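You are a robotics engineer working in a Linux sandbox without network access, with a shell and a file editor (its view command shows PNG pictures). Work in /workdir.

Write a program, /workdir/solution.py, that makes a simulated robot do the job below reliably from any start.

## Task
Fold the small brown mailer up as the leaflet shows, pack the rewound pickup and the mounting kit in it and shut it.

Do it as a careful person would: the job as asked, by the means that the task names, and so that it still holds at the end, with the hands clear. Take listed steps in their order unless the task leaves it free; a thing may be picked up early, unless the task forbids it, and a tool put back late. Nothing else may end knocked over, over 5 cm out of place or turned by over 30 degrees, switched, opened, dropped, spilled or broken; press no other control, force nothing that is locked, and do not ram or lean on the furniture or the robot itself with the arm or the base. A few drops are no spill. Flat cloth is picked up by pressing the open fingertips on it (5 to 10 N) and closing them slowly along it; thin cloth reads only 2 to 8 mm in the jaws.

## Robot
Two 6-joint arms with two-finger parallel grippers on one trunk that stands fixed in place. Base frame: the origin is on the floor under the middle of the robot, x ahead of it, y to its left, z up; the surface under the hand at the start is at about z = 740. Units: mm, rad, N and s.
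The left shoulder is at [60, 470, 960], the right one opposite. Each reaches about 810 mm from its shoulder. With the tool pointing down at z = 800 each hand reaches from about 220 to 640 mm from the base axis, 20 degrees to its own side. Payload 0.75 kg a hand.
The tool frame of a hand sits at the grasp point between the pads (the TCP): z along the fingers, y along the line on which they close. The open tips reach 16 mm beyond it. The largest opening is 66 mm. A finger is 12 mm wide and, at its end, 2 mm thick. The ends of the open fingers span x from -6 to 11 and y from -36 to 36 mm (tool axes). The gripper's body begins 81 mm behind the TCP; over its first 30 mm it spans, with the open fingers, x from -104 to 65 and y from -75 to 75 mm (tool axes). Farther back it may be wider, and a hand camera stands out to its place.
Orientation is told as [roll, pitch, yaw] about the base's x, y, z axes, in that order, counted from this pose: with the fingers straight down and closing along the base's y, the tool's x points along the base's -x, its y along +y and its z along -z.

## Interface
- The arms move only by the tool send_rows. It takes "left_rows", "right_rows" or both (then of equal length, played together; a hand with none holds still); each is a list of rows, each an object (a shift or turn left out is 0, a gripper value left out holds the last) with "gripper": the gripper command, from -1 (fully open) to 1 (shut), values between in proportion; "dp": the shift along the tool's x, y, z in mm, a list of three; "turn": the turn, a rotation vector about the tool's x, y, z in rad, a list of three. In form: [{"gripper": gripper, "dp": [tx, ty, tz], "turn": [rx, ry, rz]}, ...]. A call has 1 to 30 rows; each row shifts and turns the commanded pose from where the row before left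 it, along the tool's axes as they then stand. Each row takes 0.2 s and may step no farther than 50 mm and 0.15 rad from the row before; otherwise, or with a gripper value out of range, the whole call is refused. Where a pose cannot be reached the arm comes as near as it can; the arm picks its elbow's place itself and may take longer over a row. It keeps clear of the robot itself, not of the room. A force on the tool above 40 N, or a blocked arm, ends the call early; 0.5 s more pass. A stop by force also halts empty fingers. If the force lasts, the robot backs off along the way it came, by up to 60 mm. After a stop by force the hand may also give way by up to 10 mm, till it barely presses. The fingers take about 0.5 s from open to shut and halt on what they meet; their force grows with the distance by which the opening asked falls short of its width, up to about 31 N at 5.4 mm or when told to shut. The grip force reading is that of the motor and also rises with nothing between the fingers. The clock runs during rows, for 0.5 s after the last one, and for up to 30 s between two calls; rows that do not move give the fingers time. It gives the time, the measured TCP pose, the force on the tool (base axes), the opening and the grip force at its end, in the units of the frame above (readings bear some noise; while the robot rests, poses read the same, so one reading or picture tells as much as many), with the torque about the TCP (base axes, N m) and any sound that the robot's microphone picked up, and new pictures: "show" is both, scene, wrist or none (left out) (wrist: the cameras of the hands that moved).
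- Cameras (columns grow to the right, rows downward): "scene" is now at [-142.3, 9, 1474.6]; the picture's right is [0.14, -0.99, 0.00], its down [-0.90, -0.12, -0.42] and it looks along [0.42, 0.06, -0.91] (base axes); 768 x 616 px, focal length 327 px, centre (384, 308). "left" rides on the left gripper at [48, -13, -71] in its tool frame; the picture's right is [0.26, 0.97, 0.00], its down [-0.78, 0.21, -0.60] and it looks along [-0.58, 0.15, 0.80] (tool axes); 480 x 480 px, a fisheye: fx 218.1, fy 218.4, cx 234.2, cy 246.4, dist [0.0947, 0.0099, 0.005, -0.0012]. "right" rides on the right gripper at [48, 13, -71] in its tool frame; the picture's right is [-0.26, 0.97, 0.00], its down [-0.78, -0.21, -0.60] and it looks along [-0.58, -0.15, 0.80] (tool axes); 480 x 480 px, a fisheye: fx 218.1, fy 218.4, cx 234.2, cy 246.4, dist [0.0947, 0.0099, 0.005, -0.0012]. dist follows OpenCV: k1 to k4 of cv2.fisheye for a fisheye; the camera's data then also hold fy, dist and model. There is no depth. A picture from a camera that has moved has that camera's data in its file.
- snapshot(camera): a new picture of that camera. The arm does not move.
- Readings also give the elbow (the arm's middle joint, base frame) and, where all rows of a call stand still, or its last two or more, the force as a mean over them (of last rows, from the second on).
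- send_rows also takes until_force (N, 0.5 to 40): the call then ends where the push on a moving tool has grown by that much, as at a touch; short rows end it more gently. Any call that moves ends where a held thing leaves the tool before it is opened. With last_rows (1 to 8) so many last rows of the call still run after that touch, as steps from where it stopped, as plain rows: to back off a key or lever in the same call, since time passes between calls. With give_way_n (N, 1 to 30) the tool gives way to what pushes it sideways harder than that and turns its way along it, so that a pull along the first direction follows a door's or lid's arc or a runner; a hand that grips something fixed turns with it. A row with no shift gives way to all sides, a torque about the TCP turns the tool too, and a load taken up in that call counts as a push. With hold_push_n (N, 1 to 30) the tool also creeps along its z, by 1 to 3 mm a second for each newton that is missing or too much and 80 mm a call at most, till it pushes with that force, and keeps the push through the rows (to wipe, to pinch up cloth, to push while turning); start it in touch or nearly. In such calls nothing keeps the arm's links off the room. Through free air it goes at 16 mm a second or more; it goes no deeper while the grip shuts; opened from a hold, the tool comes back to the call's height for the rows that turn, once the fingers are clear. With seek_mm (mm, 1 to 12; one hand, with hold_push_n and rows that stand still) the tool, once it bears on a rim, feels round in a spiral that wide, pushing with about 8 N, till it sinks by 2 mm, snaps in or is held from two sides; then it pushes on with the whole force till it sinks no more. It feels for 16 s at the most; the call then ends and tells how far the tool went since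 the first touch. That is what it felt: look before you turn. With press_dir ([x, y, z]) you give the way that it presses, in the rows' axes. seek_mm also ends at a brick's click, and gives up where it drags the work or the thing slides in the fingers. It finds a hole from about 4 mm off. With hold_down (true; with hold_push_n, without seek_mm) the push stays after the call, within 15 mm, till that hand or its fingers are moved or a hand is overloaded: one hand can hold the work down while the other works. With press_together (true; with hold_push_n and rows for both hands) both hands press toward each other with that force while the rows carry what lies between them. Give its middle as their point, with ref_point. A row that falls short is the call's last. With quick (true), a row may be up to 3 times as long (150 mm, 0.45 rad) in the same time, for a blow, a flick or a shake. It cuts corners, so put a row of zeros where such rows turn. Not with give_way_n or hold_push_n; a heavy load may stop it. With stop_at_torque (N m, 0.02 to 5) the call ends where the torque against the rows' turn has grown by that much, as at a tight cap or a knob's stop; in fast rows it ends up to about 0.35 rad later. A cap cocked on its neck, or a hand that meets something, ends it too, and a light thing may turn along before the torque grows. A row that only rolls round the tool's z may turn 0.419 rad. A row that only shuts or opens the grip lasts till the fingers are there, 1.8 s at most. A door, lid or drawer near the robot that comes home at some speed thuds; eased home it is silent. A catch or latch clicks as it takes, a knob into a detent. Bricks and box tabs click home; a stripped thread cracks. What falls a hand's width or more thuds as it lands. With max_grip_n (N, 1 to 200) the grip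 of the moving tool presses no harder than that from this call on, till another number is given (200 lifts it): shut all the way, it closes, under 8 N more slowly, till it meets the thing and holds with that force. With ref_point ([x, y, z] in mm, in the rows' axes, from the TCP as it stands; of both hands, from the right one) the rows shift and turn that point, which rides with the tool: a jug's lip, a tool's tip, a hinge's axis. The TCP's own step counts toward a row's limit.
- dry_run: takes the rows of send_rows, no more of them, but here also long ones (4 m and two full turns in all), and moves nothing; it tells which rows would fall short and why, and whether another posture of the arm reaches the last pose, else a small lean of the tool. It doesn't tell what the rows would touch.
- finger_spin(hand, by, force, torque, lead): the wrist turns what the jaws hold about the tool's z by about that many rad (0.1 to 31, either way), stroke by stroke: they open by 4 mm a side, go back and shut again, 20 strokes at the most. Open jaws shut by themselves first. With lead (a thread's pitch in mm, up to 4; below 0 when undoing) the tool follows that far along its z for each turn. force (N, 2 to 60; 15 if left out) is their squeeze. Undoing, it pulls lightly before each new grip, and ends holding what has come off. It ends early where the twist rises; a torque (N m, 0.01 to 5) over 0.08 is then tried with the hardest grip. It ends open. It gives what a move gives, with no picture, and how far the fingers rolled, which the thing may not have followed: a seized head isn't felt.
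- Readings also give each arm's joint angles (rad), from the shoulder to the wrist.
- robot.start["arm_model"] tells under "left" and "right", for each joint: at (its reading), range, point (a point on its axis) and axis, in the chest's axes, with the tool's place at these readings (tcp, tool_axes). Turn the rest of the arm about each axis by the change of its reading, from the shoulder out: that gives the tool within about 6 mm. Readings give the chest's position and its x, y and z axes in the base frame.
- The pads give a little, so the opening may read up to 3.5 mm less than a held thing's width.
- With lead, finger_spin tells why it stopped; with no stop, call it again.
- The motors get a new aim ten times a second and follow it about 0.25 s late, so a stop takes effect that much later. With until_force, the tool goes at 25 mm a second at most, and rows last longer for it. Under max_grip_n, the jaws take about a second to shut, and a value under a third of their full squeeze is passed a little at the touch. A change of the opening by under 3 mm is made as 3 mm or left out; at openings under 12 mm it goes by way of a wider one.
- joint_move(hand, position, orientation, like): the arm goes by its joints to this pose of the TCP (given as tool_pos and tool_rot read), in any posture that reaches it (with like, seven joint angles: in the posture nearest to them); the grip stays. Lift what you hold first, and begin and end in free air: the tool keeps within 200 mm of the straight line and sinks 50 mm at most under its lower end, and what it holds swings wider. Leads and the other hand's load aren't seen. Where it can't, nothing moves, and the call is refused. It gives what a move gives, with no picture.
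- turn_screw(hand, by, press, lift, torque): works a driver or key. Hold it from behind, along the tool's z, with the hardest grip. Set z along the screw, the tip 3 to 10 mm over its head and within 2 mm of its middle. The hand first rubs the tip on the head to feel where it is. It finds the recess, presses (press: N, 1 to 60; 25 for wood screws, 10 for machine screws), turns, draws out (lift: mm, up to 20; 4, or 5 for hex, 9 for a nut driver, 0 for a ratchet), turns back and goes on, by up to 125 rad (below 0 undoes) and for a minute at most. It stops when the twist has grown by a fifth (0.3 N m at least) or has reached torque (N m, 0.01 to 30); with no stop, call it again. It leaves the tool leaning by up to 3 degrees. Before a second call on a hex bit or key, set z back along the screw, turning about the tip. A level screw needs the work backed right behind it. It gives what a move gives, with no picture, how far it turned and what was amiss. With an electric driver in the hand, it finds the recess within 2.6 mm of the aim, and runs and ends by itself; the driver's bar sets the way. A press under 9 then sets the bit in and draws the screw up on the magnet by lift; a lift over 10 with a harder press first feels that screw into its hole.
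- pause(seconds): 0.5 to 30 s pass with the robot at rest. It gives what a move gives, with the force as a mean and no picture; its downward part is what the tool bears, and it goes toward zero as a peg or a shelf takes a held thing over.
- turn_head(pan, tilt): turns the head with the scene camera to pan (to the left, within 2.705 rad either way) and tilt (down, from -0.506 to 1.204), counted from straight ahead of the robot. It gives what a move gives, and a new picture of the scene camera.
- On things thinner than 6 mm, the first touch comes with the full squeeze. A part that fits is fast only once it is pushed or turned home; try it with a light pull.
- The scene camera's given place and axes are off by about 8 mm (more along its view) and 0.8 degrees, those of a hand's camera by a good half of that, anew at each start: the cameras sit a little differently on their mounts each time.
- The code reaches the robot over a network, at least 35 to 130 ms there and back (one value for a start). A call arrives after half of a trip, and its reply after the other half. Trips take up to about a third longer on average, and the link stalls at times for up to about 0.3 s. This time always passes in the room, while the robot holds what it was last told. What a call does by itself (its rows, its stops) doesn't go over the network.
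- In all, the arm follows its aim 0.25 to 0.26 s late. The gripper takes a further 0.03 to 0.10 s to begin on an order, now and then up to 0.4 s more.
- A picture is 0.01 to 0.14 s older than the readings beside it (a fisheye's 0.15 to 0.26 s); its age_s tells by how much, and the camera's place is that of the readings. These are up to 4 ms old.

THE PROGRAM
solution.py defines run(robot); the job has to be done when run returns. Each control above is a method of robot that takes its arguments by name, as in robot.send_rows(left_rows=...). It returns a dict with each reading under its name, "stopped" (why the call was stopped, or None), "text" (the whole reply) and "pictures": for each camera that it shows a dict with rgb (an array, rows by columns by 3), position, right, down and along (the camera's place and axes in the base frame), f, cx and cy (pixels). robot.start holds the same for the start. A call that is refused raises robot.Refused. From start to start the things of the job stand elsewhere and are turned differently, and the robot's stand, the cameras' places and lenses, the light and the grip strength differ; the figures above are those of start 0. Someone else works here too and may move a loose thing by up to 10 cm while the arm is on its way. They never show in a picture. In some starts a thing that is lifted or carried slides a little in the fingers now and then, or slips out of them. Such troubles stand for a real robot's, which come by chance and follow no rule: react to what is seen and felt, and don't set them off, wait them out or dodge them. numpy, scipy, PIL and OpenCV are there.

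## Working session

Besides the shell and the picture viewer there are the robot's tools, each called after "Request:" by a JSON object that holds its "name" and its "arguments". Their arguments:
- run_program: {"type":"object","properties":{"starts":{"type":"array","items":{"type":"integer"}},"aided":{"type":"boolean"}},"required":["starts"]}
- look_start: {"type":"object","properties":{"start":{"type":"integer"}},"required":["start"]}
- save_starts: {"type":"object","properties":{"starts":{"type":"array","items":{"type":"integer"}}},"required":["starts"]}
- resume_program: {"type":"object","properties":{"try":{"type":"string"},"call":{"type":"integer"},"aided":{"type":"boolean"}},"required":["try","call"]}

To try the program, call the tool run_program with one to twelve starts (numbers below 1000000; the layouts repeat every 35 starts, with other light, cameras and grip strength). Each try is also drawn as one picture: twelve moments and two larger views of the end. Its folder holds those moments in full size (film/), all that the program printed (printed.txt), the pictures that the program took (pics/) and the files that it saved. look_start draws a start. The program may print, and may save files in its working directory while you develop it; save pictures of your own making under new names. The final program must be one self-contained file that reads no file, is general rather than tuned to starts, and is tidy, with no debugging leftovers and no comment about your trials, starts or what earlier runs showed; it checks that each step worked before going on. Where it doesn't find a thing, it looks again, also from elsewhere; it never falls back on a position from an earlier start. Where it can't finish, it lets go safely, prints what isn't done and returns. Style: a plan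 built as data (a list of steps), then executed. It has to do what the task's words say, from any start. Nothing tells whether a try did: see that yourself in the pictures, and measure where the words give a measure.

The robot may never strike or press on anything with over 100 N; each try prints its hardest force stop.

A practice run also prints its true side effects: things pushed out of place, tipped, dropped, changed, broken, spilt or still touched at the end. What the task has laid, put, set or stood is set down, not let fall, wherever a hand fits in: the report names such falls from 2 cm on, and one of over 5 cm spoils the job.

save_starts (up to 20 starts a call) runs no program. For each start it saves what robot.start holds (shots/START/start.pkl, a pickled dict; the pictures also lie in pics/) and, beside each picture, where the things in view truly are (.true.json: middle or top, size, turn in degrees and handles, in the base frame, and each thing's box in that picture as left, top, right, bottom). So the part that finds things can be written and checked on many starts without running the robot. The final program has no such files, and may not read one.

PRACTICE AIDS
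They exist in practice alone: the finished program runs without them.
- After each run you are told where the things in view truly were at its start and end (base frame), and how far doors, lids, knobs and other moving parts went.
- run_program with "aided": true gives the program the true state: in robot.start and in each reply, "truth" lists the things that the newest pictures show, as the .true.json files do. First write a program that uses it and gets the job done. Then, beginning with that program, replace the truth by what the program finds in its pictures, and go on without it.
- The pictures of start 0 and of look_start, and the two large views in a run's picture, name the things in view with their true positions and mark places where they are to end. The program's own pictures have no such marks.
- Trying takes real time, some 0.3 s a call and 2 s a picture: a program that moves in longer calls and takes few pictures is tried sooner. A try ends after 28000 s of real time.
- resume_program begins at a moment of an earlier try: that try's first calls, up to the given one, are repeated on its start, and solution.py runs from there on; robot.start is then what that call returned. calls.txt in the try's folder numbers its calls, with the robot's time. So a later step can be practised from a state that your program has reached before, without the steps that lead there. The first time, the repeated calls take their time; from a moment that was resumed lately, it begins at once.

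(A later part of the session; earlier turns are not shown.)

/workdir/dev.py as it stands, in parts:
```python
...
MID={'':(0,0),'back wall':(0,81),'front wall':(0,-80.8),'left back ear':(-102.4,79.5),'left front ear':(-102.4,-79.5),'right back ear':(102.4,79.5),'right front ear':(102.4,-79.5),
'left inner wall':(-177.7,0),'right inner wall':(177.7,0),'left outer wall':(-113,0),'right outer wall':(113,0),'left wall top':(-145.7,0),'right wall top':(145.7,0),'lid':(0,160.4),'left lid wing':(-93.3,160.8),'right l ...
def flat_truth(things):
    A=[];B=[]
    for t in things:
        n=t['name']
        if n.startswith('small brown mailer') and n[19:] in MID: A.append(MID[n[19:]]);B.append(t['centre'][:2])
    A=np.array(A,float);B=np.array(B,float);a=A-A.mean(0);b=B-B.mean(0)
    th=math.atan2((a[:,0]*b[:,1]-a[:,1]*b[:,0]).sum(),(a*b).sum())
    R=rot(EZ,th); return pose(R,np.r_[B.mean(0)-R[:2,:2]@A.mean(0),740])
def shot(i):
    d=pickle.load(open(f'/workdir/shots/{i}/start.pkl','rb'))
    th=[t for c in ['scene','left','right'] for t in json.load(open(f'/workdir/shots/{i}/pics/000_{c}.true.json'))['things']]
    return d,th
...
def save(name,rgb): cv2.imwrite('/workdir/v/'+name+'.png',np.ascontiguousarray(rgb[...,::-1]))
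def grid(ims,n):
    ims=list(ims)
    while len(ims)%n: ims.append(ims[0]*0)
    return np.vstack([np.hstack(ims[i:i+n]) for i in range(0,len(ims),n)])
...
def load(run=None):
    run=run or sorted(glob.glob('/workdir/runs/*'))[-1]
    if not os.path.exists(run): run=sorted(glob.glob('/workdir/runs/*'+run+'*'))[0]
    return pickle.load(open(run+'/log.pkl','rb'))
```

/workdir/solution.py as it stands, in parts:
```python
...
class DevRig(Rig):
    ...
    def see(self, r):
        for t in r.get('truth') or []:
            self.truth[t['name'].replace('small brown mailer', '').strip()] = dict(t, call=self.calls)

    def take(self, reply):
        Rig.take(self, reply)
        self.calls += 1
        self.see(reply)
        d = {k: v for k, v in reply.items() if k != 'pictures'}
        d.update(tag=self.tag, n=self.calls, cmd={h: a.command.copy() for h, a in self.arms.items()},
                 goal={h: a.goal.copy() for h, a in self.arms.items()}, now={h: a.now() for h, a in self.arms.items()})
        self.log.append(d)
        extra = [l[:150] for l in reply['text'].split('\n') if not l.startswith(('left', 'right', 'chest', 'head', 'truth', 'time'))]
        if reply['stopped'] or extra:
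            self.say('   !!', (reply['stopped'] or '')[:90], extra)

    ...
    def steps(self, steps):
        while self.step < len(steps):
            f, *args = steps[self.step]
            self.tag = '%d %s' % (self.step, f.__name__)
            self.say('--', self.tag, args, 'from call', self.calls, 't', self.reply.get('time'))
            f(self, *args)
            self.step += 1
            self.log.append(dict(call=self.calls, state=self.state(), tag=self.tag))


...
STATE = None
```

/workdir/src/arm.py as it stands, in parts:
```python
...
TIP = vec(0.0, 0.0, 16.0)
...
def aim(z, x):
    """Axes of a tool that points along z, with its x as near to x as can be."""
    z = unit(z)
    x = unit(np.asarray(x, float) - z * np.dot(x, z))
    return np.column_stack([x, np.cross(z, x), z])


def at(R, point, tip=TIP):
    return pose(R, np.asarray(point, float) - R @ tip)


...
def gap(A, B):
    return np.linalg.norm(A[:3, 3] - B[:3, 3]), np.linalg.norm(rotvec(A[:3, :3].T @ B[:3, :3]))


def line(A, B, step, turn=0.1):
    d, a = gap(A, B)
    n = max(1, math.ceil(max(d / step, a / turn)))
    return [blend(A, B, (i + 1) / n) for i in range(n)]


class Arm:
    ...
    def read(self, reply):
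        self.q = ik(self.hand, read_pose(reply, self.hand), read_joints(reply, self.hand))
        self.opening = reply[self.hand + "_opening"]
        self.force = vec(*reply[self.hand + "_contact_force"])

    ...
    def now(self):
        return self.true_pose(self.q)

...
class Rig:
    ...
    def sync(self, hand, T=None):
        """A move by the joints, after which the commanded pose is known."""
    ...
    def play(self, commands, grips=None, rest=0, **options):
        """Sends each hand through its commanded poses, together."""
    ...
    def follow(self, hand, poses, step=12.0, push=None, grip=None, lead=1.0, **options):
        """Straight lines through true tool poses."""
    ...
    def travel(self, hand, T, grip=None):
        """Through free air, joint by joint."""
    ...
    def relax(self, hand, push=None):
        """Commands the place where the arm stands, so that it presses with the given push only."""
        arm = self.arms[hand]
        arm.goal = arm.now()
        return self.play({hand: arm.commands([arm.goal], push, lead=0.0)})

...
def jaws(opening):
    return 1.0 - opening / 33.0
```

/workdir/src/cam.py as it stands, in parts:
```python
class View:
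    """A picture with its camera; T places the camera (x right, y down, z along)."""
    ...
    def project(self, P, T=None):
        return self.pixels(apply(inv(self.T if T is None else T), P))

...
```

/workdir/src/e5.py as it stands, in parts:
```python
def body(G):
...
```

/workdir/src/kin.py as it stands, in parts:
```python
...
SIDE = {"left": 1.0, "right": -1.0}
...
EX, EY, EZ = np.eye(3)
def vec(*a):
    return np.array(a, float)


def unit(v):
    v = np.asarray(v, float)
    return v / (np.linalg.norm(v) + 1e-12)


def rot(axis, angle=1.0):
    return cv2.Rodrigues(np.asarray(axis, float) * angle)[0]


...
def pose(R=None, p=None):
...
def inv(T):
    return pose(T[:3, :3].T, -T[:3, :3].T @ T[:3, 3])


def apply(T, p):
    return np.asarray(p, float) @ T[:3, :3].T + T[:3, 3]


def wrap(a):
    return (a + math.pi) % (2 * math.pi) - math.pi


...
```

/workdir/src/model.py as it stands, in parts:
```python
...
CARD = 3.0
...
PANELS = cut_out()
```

View /workdir/v/a.png

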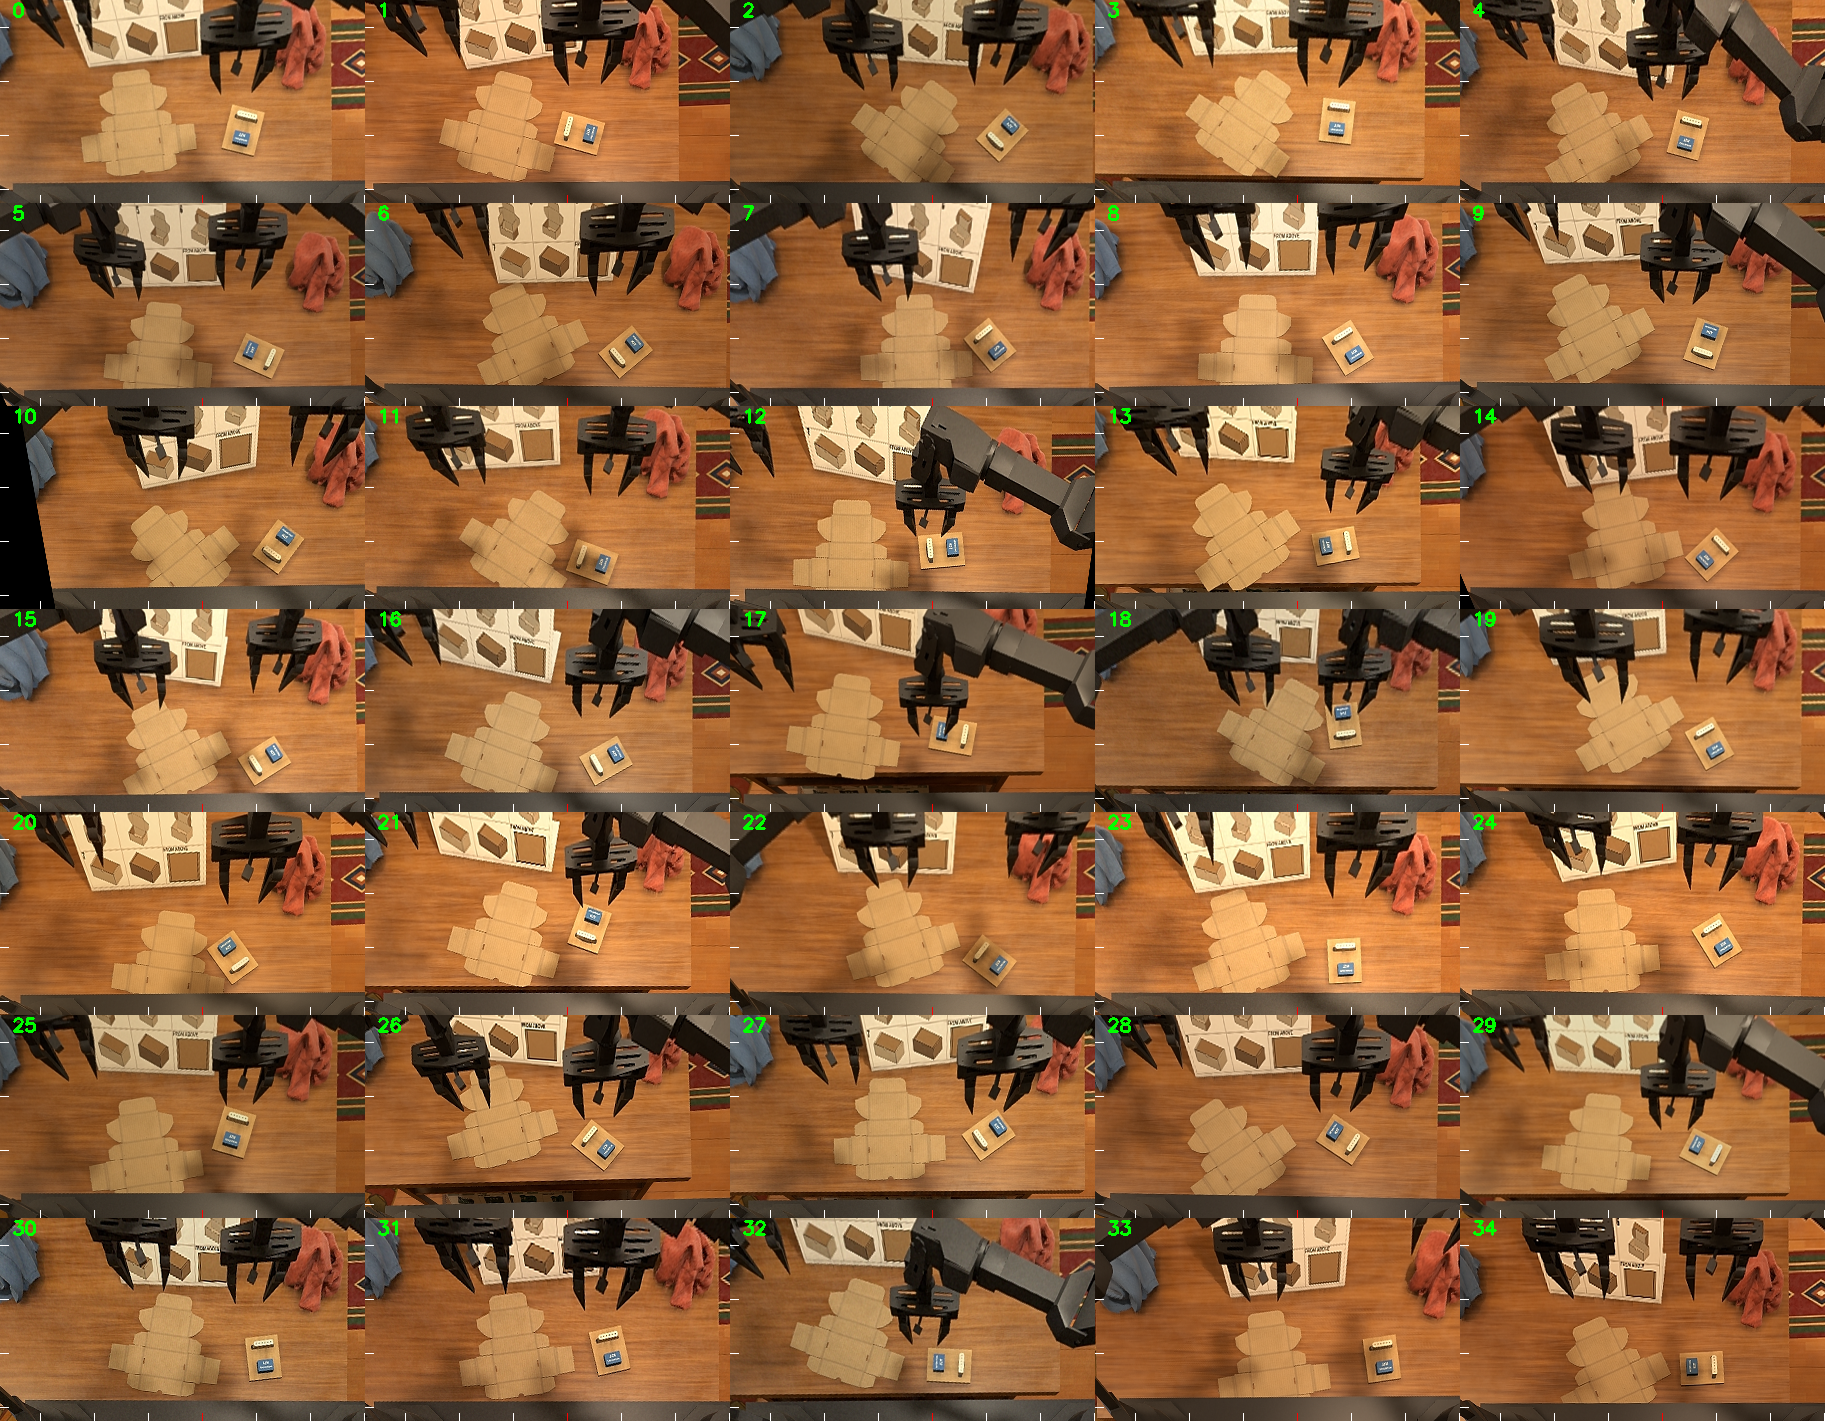

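```bash
cd /workdir && python3 - <<'E'
exec(open('dev.py').read())
L=load('014')
for d in L:
    if 'now' in d and 'left_opening' in d and 18<=d['n']<=27:
        tr={t['name'][19:]:t for t in d.get('truth') or []}
        print(d['n'],d['time'],d['now']['left'][:3,3],d['goal']['left'][:3,3],d['left_opening'],d['left_gripper_force'],d['left_contact_force'],{k:t['now'] for k,t in tr.items() if abs(t.get('now',0))>.5}, tr.get('left lid wing',{}).get('centre'))
print(L[21]['text'][:1500])
import glob
rows=[]
for i in range(35):
    d,th=shot(i)
    T={t['name']:t for t in th}
    p,k=T['rewound pickup'],T['mounting kit']
    rows.append((i,[round(x) for x in flat_truth(th)[:2,3]],[round((a+b)/2) for a,b in zip(p['centre'][:2],k['centre'][:2])],round(p['yaw'])))
print(rows)
E
```

```text
18 24.6 [511.98 274.66 770.49] [511.61 274.52 770.26] 65.9 0.0 [2.3, -2.0, 4.5] {} [502.0, 273.0, 742.0]
19 26.0 [511.43 273.65 758.36] [511.61 274.52 756.26] 65.9 0.1 [2.1, -0.1, 8.6] {} [502.0, 273.0, 742.0]
20 26.7 [511.43 273.54 758.14] [511.43 273.65 758.36] 65.9 0.1 [5.7, -2.4, 2.9] {} [502.0, 272.0, 742.0]
21 32.8 [513.42 279.91 757.62] [511.43 273.65 758.36] 33.5 2.5 [2.3, 2.3, 1.6] {} [504.0, 269.0, 742.0]
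22 33.6 [513.59 279.51 759.5 ] [511.43 273.6  760.36] 33.5 1.7 [1.3, 4.1, -8.2] {'left lid wing': 3.1} [504.0, 269.0, 743.0]
23 34.7 [513.96 280.33 763.24] [511.42 273.38 763.36] 29.9 1.8 [13.3, -0.5, -7.3] {'left lid wing': 5.2, 'back wall': 1.0} [504.0, 268.0, 745.0]
24 36.2 [514.75 280.38 768.17] [511.41 272.59 768.36] 26.6 1.8 [0.8, 5.4, -8.1] {'left lid wing': 8.5, 'back wall': 1.8} [505.0, 267.0, 749.0]
25 39.2 [513.03 254.5  798.16] [511.1  254.97 796.36] 3.2 0.1 [8.7, -2.7, -5.9] {'left lid wing': 6.6} [507.0, 265.0, 744.0]
26 41.4 [513.62 254.42 799.99] [511.1  254.97 796.36] 65.9 0.1 [3.1, -0.5, 0.2] {'left lid wing': 6.6} [507.0, 265.0, 744.0]
27 42.4 [512.47 266.42 816.1 ] [511.31 266.97 816.36] 65.9 0.0 [14.6, -7.2, -5.1] {'left lid wing': 6.6} [506.0, 265.0, 744.0]
time: 26.0
left_tool_pos: [511.7, 280.4, 757.7]
left_tool_rot: [0.024, -0.052, -3.131]
left_contact_force: [2.1, -0.1, 8.6]
left_moment: [0.23, 0.28, 0.05]
left_opening: 65.9
left_gripper_force: 0.1
left_joint angles: [0.38, 0.78, 0.0, 1.408, 0.051, 0.991, -2.78]
left_elbow: [295.1, 376.0, 1130.8]
right_tool_pos: [336.3, 111.0, 757.4]
right_tool_rot: [-0.005, 0.621, -1.958]
right_contact_force: [9.9, 18.8, 22.8]
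right_moment: [0.51, -0.32, -0.03]
right_opening: 24.1
right_gripper_force: 0.1
right_joint angles: [1.112, 0.948, 0.0, 1.215, 0.136, 0.361, 2.957]
right_elbow: [182.8, -220.1, 1087.0]
left joints allow a turn about the tool's z of: [0.175, -5.76]
chest position: [-0.4, 0.2, 960.0]
chest axes: [[1.0, 0.0, 0.0003], [0.0, 1.0, -0.0001], [-0.0003, 0.0001, 1.0]]
head pan, tilt: [-0.026, 1.098]
[(0, [365, 230], [408, -148], 76), (1, [354, 240], [394, -54], 164), (2, [355, 94], [394, -271], -134), (3, [396, 228], [456, -140], 84), (4, [332, 243], [392, -86], 75), (5, [289, 170], [336, -220], -25), (6, [340, 142], [345, -194], -139), (7, [302, 68], [378, -200], 130), (8, [281, 155], [348, -177], 121), (9, [360, 234], [362, -154], -108), (10, [280, 57], [358, -270], -127), (11, [327, 196], [316, -90], 160), (12, [280, 304], [364, -18], -174), (13, [371, 176], [384, -152], 10), (14, [342, 125], [346, -192], 44), (15, [327, 102], [342, -221], -148), (16, [325, 238], [333, -142], -151), (17, [395, 322], [428, -83], -11), (18, [394, 104], [470, -164], -83), (19, [438, 120], [406, -174], 120), (20, [260, 135], [348, -106], -54), (21, [376, 239], [460, -83], -110), (22, [374, 113], [342, -200], 143), (23, [334, 183], [338, -165], 93), (24, [330, 216], [418, -198], 123), (25, [305, 223], [442, -97], 73), (26, [479, 239], [428, -116], 139), (27, [404, 157], [450, -206], -144), (28, [328, 201], [429, -166], -33), (29, [369, 263], [403, -154], -27), (30, [359, 163], [382, -206], 97), (31, [347, 172], [404, -164], 103), (32, [403, 312], [346, -64], -3), (33, [274, 107], [360, -288], 98), (34, [287, 180], [349, -144], 3)]
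```

```bash
cd /workdir
cat > src/body.py <<'E'


def hull_boxes(hand, opening):
    """The gripper as boxes in the tool frame: (low corner, high corner)."""
    y = 13 * -SIDE[hand]
    boxes = [((-36, -75, -111), (16, 75, -81)), ((-30, -32, -215), (26, 32, -111)), ((-104, -22, -140), (-30, 22, -94)),
             ((16, y - 18, -111), (65, y + 18, -68))]
    for s in (-1, 1):
        for h0, h1 in ((0, 8), (8, 20), (20, 35), (35, 55), (55, 75), (75, 97)):
            h = (h0 + h1) / 2
            ys = sorted((s * opening / 2, s * (opening / 2 + min(1.5 + .44 * h, 40))))
            boxes.append(((-5.5 - .13 * h, ys[0], 16 - h1), (5.5 + .2 * h, ys[1], 16 - h0)))
    return np.array(boxes, float)
E
python3 - <<'E'
exec(open('dev.py').read()); exec(open('src/body.py').read())
import itertools
def draw(im,v,T,hand,op,s,o):
    for lo,hi in hull_boxes(hand,op):
        C=np.array(list(itertools.product(*zip(lo,hi))))
        uv=(v.project(apply(T,C))-o+.5)*s
        for i in range(8):
            for b in (1,2,4):
                if not i&b: cv2.line(im,tuple(uv[i].astype(int)),tuple(uv[i|b].astype(int)),(0,255,0),1)
L=load('014'); ims=[]
for d in L:
    if 'pics' in d and 'scene' in d['pics'] and d['n'] in (6,37,46):
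        v=View(d['pics']['scene'])
        for h in SIDE:
            T=d['now'][h]; c=v.project(apply(T,(0,0,-80))).astype(int); o=np.maximum(c-65,0)
            im=cv2.resize(v.rgb[o[1]:o[1]+130,o[0]:o[0]+130],None,fx=4,fy=4,interpolation=cv2.INTER_CUBIC)
            im=(255*(im/255.)**.55).astype(np.uint8)
            draw(im,v,T,h,24 if h=='right' else 0,4,o); ims.append(im)
print([d['n'] for d in L if 'pics' in d])
save('a',grid(ims,3))
E
```

```text
[7, 12, 31, 34, 37, 39, 46, 48, 50, 52]
```

View /workdir/v/a.png

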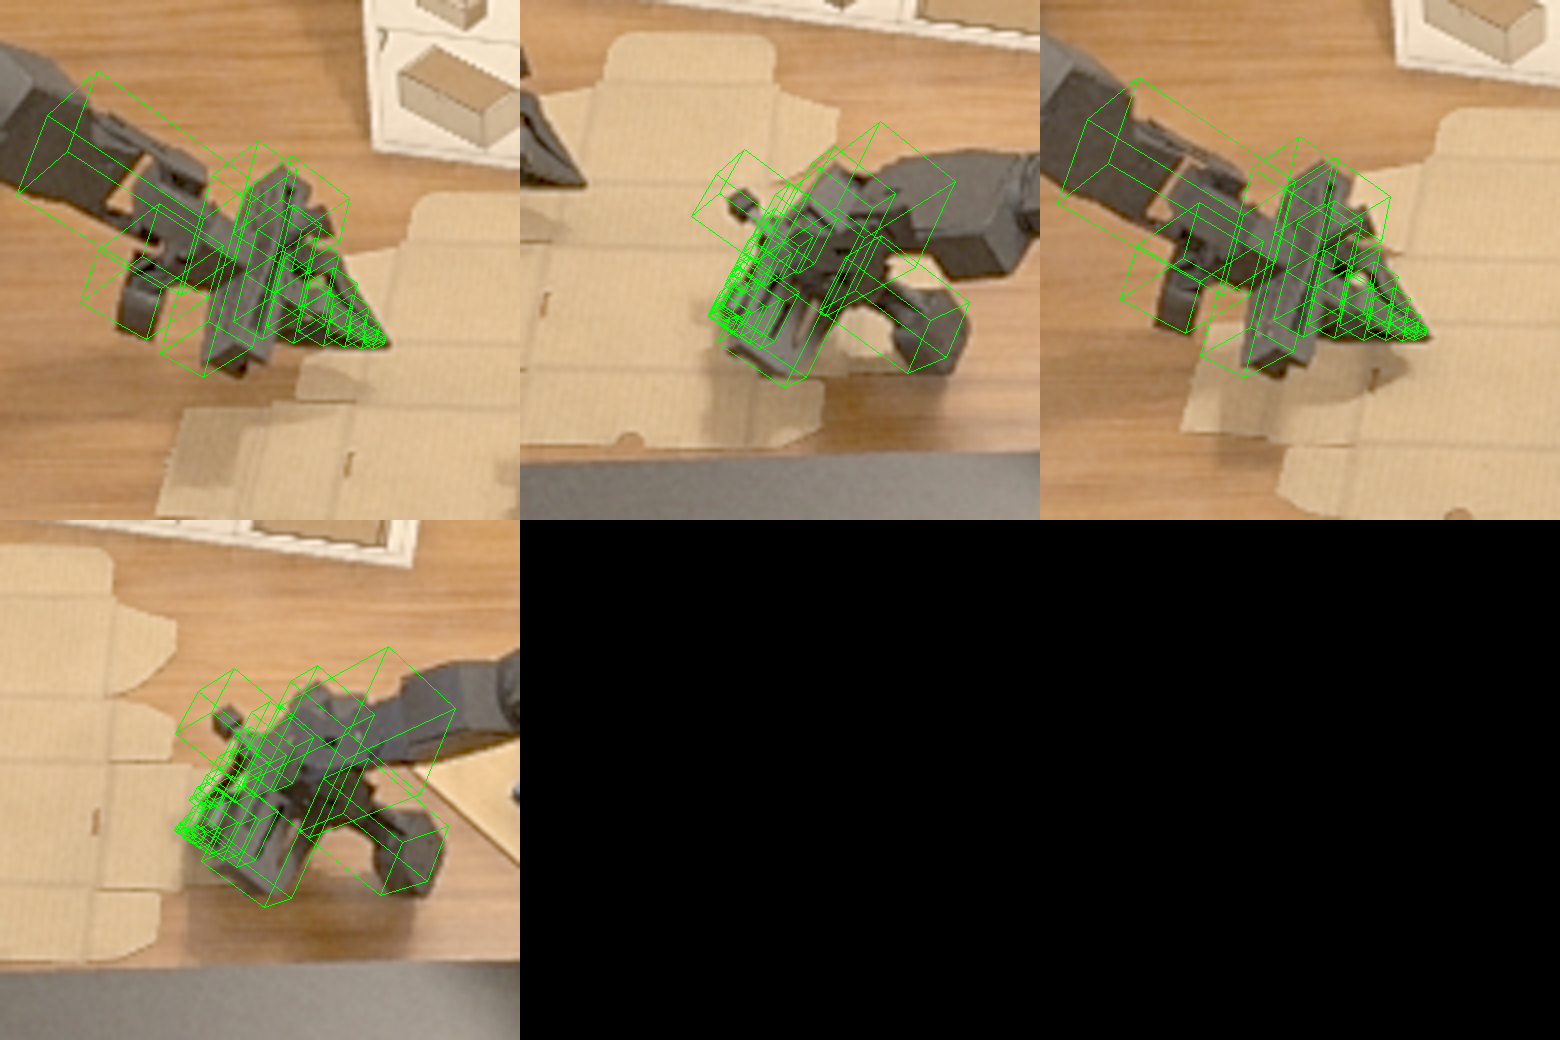

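```bash
cd /workdir && cat > src/body.py <<'E'


def hull_boxes(hand, opening):
    """The gripper as boxes in the tool frame: (low corner, high corner)."""
    y = 13 * -SIDE[hand]
    boxes = [((-36, -75, -111), (18, 75, -81)), ((-30, -32, -215), (26, 32, -111)), ((-104, -22, -140), (-30, 22, -94)),
             ((18, y - 11, -100), (65, y + 11, -68))]
    for s in (-1, 1):
        for h0, h1 in ((0, 8), (8, 20), (20, 35), (35, 55), (55, 75), (75, 97)):
            h = (h0 + h1) / 2
            ys = sorted((s * opening / 2, s * (opening / 2 + min(1.5 + .44 * h, 40))))
            boxes.append(((-5.5 - .13 * h, ys[0], 16 - h1), (5.5 + .2 * h, ys[1], 16 - h0)))
    return np.array(boxes, float)


def frames(M, angles):
    """Where each panel of the flat blank lies, for fold angles in degrees."""
    F = {}
    for name, (parent, point, axis, _) in PANELS.items():
        if parent is None:
            F[name] = M
        else:
            p, R = vec(*point, CARD / 2), rot(vec(*axis, 0), math.radians(angles.get(name, 0.0)))
            F[name] = F[parent] @ pose(R, p - R @ p)
    return F
E
cat > src/devrig.py <<'E'


import pickle, base64, itertools
CAL7 = {'left': ([0.96, -0.34, -1.33, -2.85, -6.03, 5.51], [0, -0.01, .38, 1.0, -1.42, 0], [-13.05, -2.36, -1.88]),
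        'right': ([-0.13, -1.85, 1.13, -1.99, -1.3, 1.97], [0, .09, .18, -.43, -.47, 0], [-3.08, 6.7, -3.44])}
PART = ['rail', 'motor', 'd405', 'cam'] + ['%s%d' % (s, i) for s in '-+' for i in range(6)]


def short(n):
    return ''.join(w[0] for w in n.split()) if ' ' in n else n


def tname(n):
    return n.replace('small brown mailer', '').replace(' wall', '').replace(' lid', ' ' if 'wing' in n else ' lid').replace(' flap', '').strip().replace('  ', ' ')


def cloud(outline):
    o = np.array(outline, np.float32)
    g = [(x, y) for x in np.arange(o[:, 0].min() + 2, o[:, 0].max(), 5) for y in np.arange(o[:, 1].min() + 2, o[:, 1].max(), 5)
         if cv2.pointPolygonTest(o, (float(x), float(y)), False) >= 0]
    for a, b in zip(o, np.roll(o, -1, 0)):
        g += list(np.linspace(a, b, int(np.linalg.norm(a - b) / 3) + 2))
    return np.c_[np.array(g), np.full(len(g), 1.5)]


CLOUD = {n: cloud(p[3]) for n, p in PANELS.items()}


def box_gap(boxes, P):
    d = np.maximum(boxes[:, None, 0] - P, P - boxes[:, None, 1])
    return np.where(d.max(-1) < 0, d.max(-1), np.linalg.norm(np.maximum(d, 0), axis=-1)).min(1)


def clashes(hand, T, opening, F, other=None, near=3):
    B, out = hull_boxes(hand, opening), []
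    for n, C in CLOUD.items():
        g = box_gap(B, apply(inv(T) @ F[n], C))
        if g.min() < near:
            out.append('%s/%s' % (short(n), PART[g.argmin()]))
    K = apply(T, np.array([list(itertools.product(*zip(*b))) for b in B[:4]]))
    if K[..., 2].min() < 748:
        out.append('TABLE%.0f' % (K[..., 2].min() - 740))
    p = np.maximum(K[..., 0] - 170, K[..., 2] - 833).min()
    if p < 25:
        out.append('PLATE%.0f' % p)
    if other:
        O = np.vstack([np.array(list(itertools.product(*[np.linspace(l, h, 5) for l, h in zip(*b)]))) for b in hull_boxes(other[0], other[2])])
        g = box_gap(B, apply(inv(T) @ other[1], O))
        if g.min() < 20:
            out.append('HAND/%s%.0f' % (PART[g.argmin()], g.min()))
    return out


class DevRig(Rig):
    def __init__(self, robot):
        Rig.__init__(self, robot)
        self.log, self.tag, self.truth, self.calls, self.step, self.memo = [], '', {}, 0, 0, {}
        self.out = open('out.txt', 'w')
        self.see(robot.start)
        self.box = self.angles = None
        self.shown = {}
        if STATE and robot.start.get('time', 1) > 0:
            arms, self.truth, self.calls, self.step, self.memo, self.box, self.angles = pickle.loads(base64.b64decode(STATE))
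            for h in SIDE:
                self.arms[h].__dict__.update(arms[h])

    def state(self):
        return pickle.dumps(({h: a.__dict__ for h, a in self.arms.items()}, self.truth, self.calls, self.step, self.memo, self.box, self.angles))

    def say(self, *a):
        print(*a, file=self.out, flush=True)

    def cal7(self):
        for h, (o, f, s) in CAL7.items():
            a = self.arms[h]
            a.offset, a.flex, a.shift = vec(*o) * .01, vec(*f) * .01, vec(*s)
            a.goal = a.now()

    def see(self, r):
        for t in r.get('truth') or []:
            self.truth[tname(t['name'])] = dict(t, call=self.calls)

    def take(self, reply):
        Rig.take(self, reply)
        self.calls += 1
        self.see(reply)
        d = {k: v for k, v in reply.items() if k != 'pictures'}
        d.update(tag=self.tag, n=self.calls, cmd={h: a.command.copy() for h, a in self.arms.items()},
                 goal={h: a.goal.copy() for h, a in self.arms.items()}, now={h: a.now() for h, a in self.arms.items()})
        self.log.append(d)
        extra = [l[:150] for l in reply['text'].split('\n') if not l.startswith(('left', 'right', 'chest', 'head', 'truth', 'time'))]
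        if reply['stopped'] or extra:
            self.say('   !!', self.calls, (reply['stopped'] or '')[:90], extra)

    def snap(self, *cams):
        for c in cams:
            r = self.robot.snapshot(camera=c)
            self.calls += 1
            self.see(r)
            self.log.append(dict(tag=self.tag, n=self.calls, pics=r['pictures'], truth=r.get('truth'), q={h: a.q.copy() for h, a in self.arms.items()},
                                 open={h: a.opening for h, a in self.arms.items()}, now={h: a.now() for h, a in self.arms.items()}))

    def M(self):
        t = self.truth['']
        piv = {'front': (0, -51.5), 'back': (0, 51.5), 'left outer': (-83.2, 0), 'right outer': (83.2, 0)}
        A, B = [(0, 0)], [t['centre'][:2]]
        yaws = [math.radians(t['yaw'])]
        for n, p in piv.items():
            u = self.truth.get(n)
            if u and u['call'] == t['call']:
                A.append(p), B.append(u['pivot'][:2])
                yaws.append(yaws[0] + wrap(math.atan2(u['axis'][1], u['axis'][0]) - math.atan2(PANELS[n][2][1], PANELS[n][2][0]) - yaws[0]))
        R = rot(EZ, (yaws[0] + np.mean(yaws[1:] or yaws)) / 2)
        return pose(R, [*(np.array(B) - np.array(A) @ R[:2, :2].T).mean(0), 740])

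    def true_angles(self):
        return {n: t['now'] for n, t in self.truth.items() if 'now' in t}

    def look(self, *cams):
        self.snap(*(cams or ('scene',)))
        self.box, self.angles = self.M(), self.true_angles()

    def rep(self, tag, hand, finger=0):
        a, M = self.arms[hand], self.M()
        f = lambda T: apply(inv(M) @ T, TIP + EY * finger * a.opening / 2)
        ang = {n: t['now'] for n, t in self.truth.items() if abs(t.get('now', 0) - self.shown.get(n, 0)) > 2.5}
        self.shown.update(ang)
        b = self.truth['']
        I = lambda v: ' '.join('%.0f' % x for x in v)
        o = self.arms[OTHER[hand]]
        c = clashes(hand, a.now(), a.opening, frames(M, self.true_angles()), (o.hand, o.now(), o.opening))
        self.say('%3d %-7s %s at %s err %s F %s op %.0f |' % (self.calls, tag, hand[0], I(f(a.now())), I(M[:3, :3].T @ (apply(a.now(), TIP) - apply(a.goal, TIP))), I(M[:3, :3].T @ a.force), a.opening),
                 ' '.join('%s=%.0f' % (short(k), v) for k, v in sorted(ang.items())), '|', I(M[:2, 3]), '%.0f' % b['yaw'], b.get('tilt') or '', ' '.join(c))

    def save(self):
        pickle.dump(self.log, open('log.pkl', 'wb'))

    def steps(self, steps):
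        while self.step < len(steps):
            f, *args = steps[self.step]
            self.tag = '%d %s' % (self.step, f.__name__)
            self.say('--', self.tag, args, 'from call', self.calls, 't', self.reply.get('time'))
            f(self, *args)
            self.step += 1
            self.log.append(dict(call=self.calls, state=self.state(), tag=self.tag))


def run(robot):
    G = DevRig(robot)
    try:
        G.steps(STEPS)
    finally:
        G.save()
E
cat > src/e7.py <<'E'


OTHER = {'left': 'right', 'right': 'left'}
rad = math.radians
cos = lambda t: math.cos(rad(t))
sin = lambda t: math.sin(rad(t))
OUT, BACK, UP = EX, EY, EZ


def lean(out=0.0, back=0.0):
    """The fingers' direction when the hand leans outward and toward the lid by these angles."""
    a = math.hypot(out, back) + 1e-9
    return -vec(out / a * sin(a), back / a * sin(a), cos(a))


def own(G, hand, v):
    return G.box[:3, :3] @ (np.asarray(v, float) * vec(-SIDE[hand], 1, 1))


def put(G, hand, point, z, x, finger=None, opening=0.0):
    """Tool pose, told in the mailer's frame with X toward the hand's own side."""
    R = aim(own(G, hand, z), own(G, hand, x))
    tip = TIP if finger is None else TIP + EY * np.sign(R[:, 1] @ own(G, hand, finger)) * opening / 2
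    return at(R, G.box[:3, 3] + own(G, hand, point), tip)


def moved(T, d):
    return pose(None, d) @ T


def which(G, hand, d):
    return np.sign(G.arms[hand].goal[:3, 1] @ own(G, hand, d))


def begin(G):
    G.cal7()
    G.look()
    for h in SIDE:
        G.sync(h, at(aim(-EZ, -EY * SIDE[h]), (330, 230 * SIDE[h], 900)))


def slide(G, hand, A, B, z, push=8):
    """A, B: tool poses with the tips on the table's level."""
    G.travel(hand, moved(A, EZ * (z + 40)), grip=-1)
    G.follow(hand, [moved(A, EZ * (z + 10))], step=15)
    G.follow(hand, [moved(A, EZ * (z - 3))], step=5)
    G.follow(hand, [moved(B, EZ * (z - 2))], step=10, push=-EZ * push); G.rep('slide', hand)
    G.follow(hand, [moved(B, EZ * (z + 70))], step=25)


def board(G, y):
    p, k = G.truth['rewound pickup'], G.truth['mounting kit']
    u = unit(vec(*p['centre']) - k['centre']) * vec(1, 1, 0)
    c = vec(*k['centre'][:2], 740) + u * 45
    R = aim(-EZ, u * np.sign(u[1]))
    slide(G, 'right', at(R, c), at(R, (c[0], y, 740)), 8)
    G.look()
    G.say([G.truth[n]['centre'] + [G.truth[n]['yaw']] for n in ('rewound pickup', 'mounting kit')])


def drag(G, hand, x, y, yaw):
    W = pose(rot(EZ, rad(yaw)), (x, y, 740))
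    for _ in range(2):
        G.look()
        if gap(G.box, W)[0] < 8 and gap(G.box, W)[1] < .04:
            break
        A = put(G, hand, (20, -15, 0), lean(0, -8 if G.angles.get('back', 0) > 30 else 0), BACK)
        slide(G, hand, A, W @ inv(G.box) @ A, 3)


def ready(G, hand, x=BACK):
    G.travel(hand, put(G, hand, (190, -10, 120), lean(20), x))


def hold(G, hand, X, Y, z, x, opening=0):
    a = G.arms[hand]
    G.travel(hand, put(G, hand, vec(X, Y, 10) - z * 25, z, x), grip=jaws(opening))
    G.follow(hand, [put(G, hand, (X, Y, 10), z, x), put(G, hand, (X, Y, 2), z, x)], step=6)
    G.relax(hand, -EZ * 22); G.rep('hold', hand)


def unhold(G, hand, far=70):
    a = G.arms[hand]
    G.follow(hand, [moved(a.goal, EZ * 10), moved(a.goal, EZ * 10 - a.goal[:3, 2] * far)], step=20)


def scoop(G, hand, edge, d, x, path):
    """The outer finger closes on a panel's edge and lifts it along the path (shifts in the mailer's frame)."""
    d = unit(vec(*d, 0))
    z = d * sin(4) - UP * cos(4)
    P = lambda h: put(G, hand, vec(*edge, h) - d * 5, z, x, -d, 66)
    G.play({}, {hand: -1}, rest=1, max_grip_n=200)
    G.travel(hand, P(40))
    f = which(G, hand, -d)
    G.follow(hand, [P(12)], step=15)
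    G.follow(hand, [P(-2)], step=4)
    G.relax(hand, -EZ * 4); G.rep('down', hand, f)
    G.play({}, {hand: 1}, rest=2, max_grip_n=3); G.rep('closed', hand, f)
    A = G.arms[hand].goal
    for shifts, step in path:
        G.follow(hand, [moved(A, own(G, hand, s)) for s in shifts], step=step); G.rep('lift', hand, f)
    return f


def arc(d, r, angles):
    return [vec(*d, 0) * r * (1 - cos(t)) + UP * r * sin(t) for t in angles]


def on_wall(s, X, r, t, off=2.0):
    """A point on the outer face of the back (s=1) or front (s=-1) wall."""
    return vec(X, s * (51.5 + r * cos(t) + off * sin(t)), 1.5 + r * sin(t) - off * cos(t))


def raise_back(G, hand):
    G.look()
    d, r = (0, -1), 144
    f = scoop(G, hand, (90, 195.6), (-.33, -.94), OUT, [(arc(d, r, [1]), 3), (arc(d, r, [2.5]), 3), (arc(d, r, [5, 15]), 3), (arc(d, r, [25, 35]), 5), (arc(d, r, [45, 55]), 6),
                                          ([arc(d, r, [55])[0] + vec(0, -14, -12)], 4)])
    P = lambda t, r=120: put(G, hand, on_wall(1, 90, r, t), lean(0, max(0, 70 - t) * .7), OUT, BACK, 50)
    G.follow(hand, [P(62)], grip=jaws(50), max_grip_n=200); G.rep('open', hand, f)
    G.follow(hand, [P(t) for t in (70, 80, 90, 100, 110)]); G.rep('110', hand, f)
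    G.follow(hand, [P(t) for t in (100, 90, 80, 70, 60, 52)], step=20); G.rep('back', hand, f)
    G.follow(hand, [moved(P(52), own(G, hand, (70, 0, 0)))], step=20); G.rep('off', hand, f)
    G.look()


def crease_back(G, hand, to=178):
    G.look()
    t0 = G.angles['back']

    def P(t, X=45, off=2.0):
        n = vec(0, sin(t), -cos(t))
        b = np.interp(t, [45, 90, 178], [12, 20, 60])
        z = -(OUT * cos(b) + n * sin(b))
        z = unit(z - UP * np.interp(t, [45, 90, 178], [.35, .3, 0]))
        return put(G, hand, on_wall(1, X, np.interp(t, [90, 160], [105, 70]), t, off), z, vec(0, -cos(t), -sin(t)) * -1)
    G.travel(hand, P(t0, 160, 25), grip=1); G.rep('beside', hand)
    G.follow(hand, [P(t0, 45, 25)], step=20); G.rep('behind', hand)
    for ts in (np.linspace(t0, 100, 6), np.linspace(100, 150, 6), np.linspace(150, to, 5)):
        G.follow(hand, [P(t) for t in ts]); G.rep('push', hand)
    G.look('scene', OTHER[hand])
    G.follow(hand, [P(t) for t in np.linspace(to, 80, 10)] + [P(80, 45, 20)], step=20); G.rep('back', hand)
    G.follow(hand, [P(80, 170, 20)], step=25); G.rep('off', hand)
    G.look()


def crease_front(G, hand, X=-25, to=178):
    G.look()
    d, r = (0, 1), 59
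    f = scoop(G, hand, (X, -110.3), d, -OUT, [(arc(d, r, [2]), 3), (arc(d, r, [5]), 3), (arc(d, r, [10, 20]), 3), (arc(d, r, [30, 42, 55]), 4),
                                          ([arc(d, r, [55])[0] + vec(0, 12, -8)], 4)])
    P = lambda t: put(G, hand, on_wall(-1, X, 42, t), lean(0, -np.interp(t, [70, 130], [10, 38])), -OUT, -BACK, 36)
    G.follow(hand, [P(70)], grip=jaws(36), max_grip_n=200); G.rep('open', hand, f)
    for ts in (np.linspace(70, 120, 6), np.linspace(120, 160, 5), np.linspace(160, to, 4)):
        G.follow(hand, [P(t) for t in ts], step=8); G.rep('push', hand, f)
    G.look('scene', OTHER[hand])
    G.follow(hand, [P(t) for t in np.linspace(to, 78, 10)], step=15); G.rep('back', hand, f)
    G.follow(hand, [moved(P(78), own(G, hand, (0, -8, 40))), moved(P(78), own(G, hand, (100, -8, 50)))], step=25); G.rep('off', hand, f)
    G.look()


STEPS = [(begin,), (board, -330), (drag, 'left', 290, 30, -90), (ready, 'left', OUT), (hold, 'right', -30, -10, lean(35), -OUT, 40), (raise_back, 'left'),
         (unhold, 'right'), (ready, 'right'), (ready, 'left'), (drag, 'left', 360, 20, -90), (ready, 'left'), (hold, 'right', 165, 0, lean(30), -OUT, 40), (crease_back, 'left'),
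         (unhold, 'right'), (ready, 'left', -OUT), (hold, 'right', 65, 26, lean(45), BACK), (crease_front, 'left')]
E
./mk kin.py cam.py model.py body.py arm.py devrig.py e7.py && python3 - <<'E'
exec(open('/workdir/solution.py').read())
print([tname(n) for n in ['small brown mailer','small brown mailer left lid wing','small brown mailer lid','small brown mailer left wall top','small brown mailer tuck flap','small brown mailer left inner wall','small brown mailer back wall']])
E
```

```text
['', 'left wing', 'lid', 'left top', 'tuck', 'left inner', 'back']
```

Request:
{"name": "run_program", "arguments": {"starts": [7], "aided": true}}

```text
start 7: the program ran to its end; ended at 191 s after 103 calls; force stops 1, the hardest at 40 N; side effects: parcel goods was pushed out of place; pickup mailer is still touched; picture: runs/015_start7/film.png
truly, at the start (base frame, mm): small brown mailer middle [302.0, 68.0, 741.0], turned -88.0 degrees; rewound pickup middle [410.0, -174.0, 756.0], turned 130.0 degrees; small brown mailer inside top [306.0, 68.0, 743.0], turned -88.0 degrees; mounting kit middle [347.0, -226.0, 756.0], turned 130.0 degrees; small brown mailer back wall middle [383.0, 71.0, 741.0], turned to -0.0 degrees (shut 90.0, open 0.0); small brown mailer left back ear middle [378.0, 173.0, 741.0], turned to 0.0 degrees (shut 90.0, open 0.0); small brown mailer left outer wall middle [298.0, 181.0, 741.0], turned to -0.0 degrees (shut 90.0, open 0.0); small brown mailer front wall middle [222.0, 65.0, 741.0], turned to 0.0 degrees (shut 90.0, open 0.0); small brown mailer left wall top middle [297.0, 214.0, 741.0], turned to -0.0 degrees (shut 90.0, open 0.0); small brown mailer left front ear middle [219.0, 168.0, 741.0], turned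 to -0.0 degrees (shut 90.0, open 0.0); small brown mailer lid middle [463.0, 74.0, 741.0], turned to -0.0 degrees (shut 90.0, open 0.0); small brown mailer right back ear middle [385.0, -31.0, 741.0], turned to 0.0 degrees (shut 90.0, open 0.0); small brown mailer left lid wing middle [459.0, 167.0, 741.0], turned to 0.0 degrees (shut 90.0, open 0.0); small brown mailer left inner wall middle [296.0, 246.0, 741.0], turned to -0.0 degrees (shut 90.0, open 0.0); small brown mailer right outer wall middle [306.0, -45.0, 741.0], turned to -0.0 degrees (shut 90.0, open 0.0); small brown mailer right front ear middle [226.0, -37.0, 741.0], turned to -0.0 degrees (shut 90.0, open 0.0)
truly, at the end (base frame, mm): small brown mailer middle [348.0, 17.0, 741.0], turned -91.0 degrees; rewound pickup middle [412.0, -306.0, 756.0], turned 126.0 degrees; small brown mailer inside top [352.0, 17.0, 743.0], turned -91.0 degrees; mounting kit middle [346.0, -354.0, 756.0], turned 126.0 degrees; small brown mailer right outer wall middle [346.0, -96.0, 742.0], turned to 0.0 degrees (shut 90.0, open 0.0); small brown mailer right back ear middle [426.0, -87.0, 742.0], turned to 0.0 degrees (shut 90.0, open 0.0); small brown mailer right wall top middle [346.0, -129.0, 742.0], turned to -0.2 degrees (shut 90.0, open 0.0); small brown mailer back wall middle [429.0, 15.0, 741.0], turned to 0.0 degrees (shut 90.0, open 0.0); small brown mailer right inner wall middle [345.0, -161.0, 742.0], turned to 0.1 degrees (shut 90.0, open 0.0); small brown mailer right front ear middle [267.0, -84.0, 742.0], turned to 0.0 degrees (shut 90.0, open 0.0); small brown mailer right lid wing middle [507.0, -80.0, 742.0], turned to 0.0 degrees (shut 90.0, open 0.0); small brown mailer front wall middle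 [268.0, 18.0, 742.0], turned to 0.1 degrees (shut 90.0, open 0.0); small brown mailer lid middle [509.0, 14.0, 741.0], turned to -0.0 degrees (shut 90.0, open 0.0); small brown mailer left front ear middle [271.0, 120.0, 742.0], turned to 0.0 degrees (shut 90.0, open 0.0); small brown mailer left outer wall middle [350.0, 130.0, 742.0], turned to 0.0 degrees (shut 90.0, open 0.0); small brown mailer left back ear middle [430.0, 118.0, 742.0], turned to 0.0 degrees (shut 90.0, open 0.0)
truly, parts that move: small brown mailer back wall turns from 90 (shut) to 0 (open) degrees: -0 at the start, -0 to 2.6 on the way, 0 at the end; small brown mailer left back ear turns from 90 (shut) to 0 (open) degrees: 0 at the start, 0 to 0 on the way, 0 at the end; small brown mailer left outer wall turns from 90 (shut) to 0 (open) degrees: -0 at the start, -0 to 0.1 on the way, 0 at the end; small brown mailer front wall turns from 90 (shut) to 0 (open) degrees: 0 at the start, 0 to 0.1 on the way, 0.1 at the end; small brown mailer left wall top turns from 90 (shut) to 0 (open) degrees: -0 at the start, -0 to -0 on the way, -0 at the end; small brown mailer left front ear turns from 90 (shut) to 0 (open) degrees: -0 at the start, -0 to -0 on the way, 0 at the end; small brown mailer lid turns from 90 (shut) to 0 (open) degrees: -0 at the start, -0 to 1.7 on the way, -0 at the end; small brown mailer right back ear turns from 90 (shut) to 0 (open) degrees: 0 at the start, 0 to 0 on the way, 0 at the end
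```

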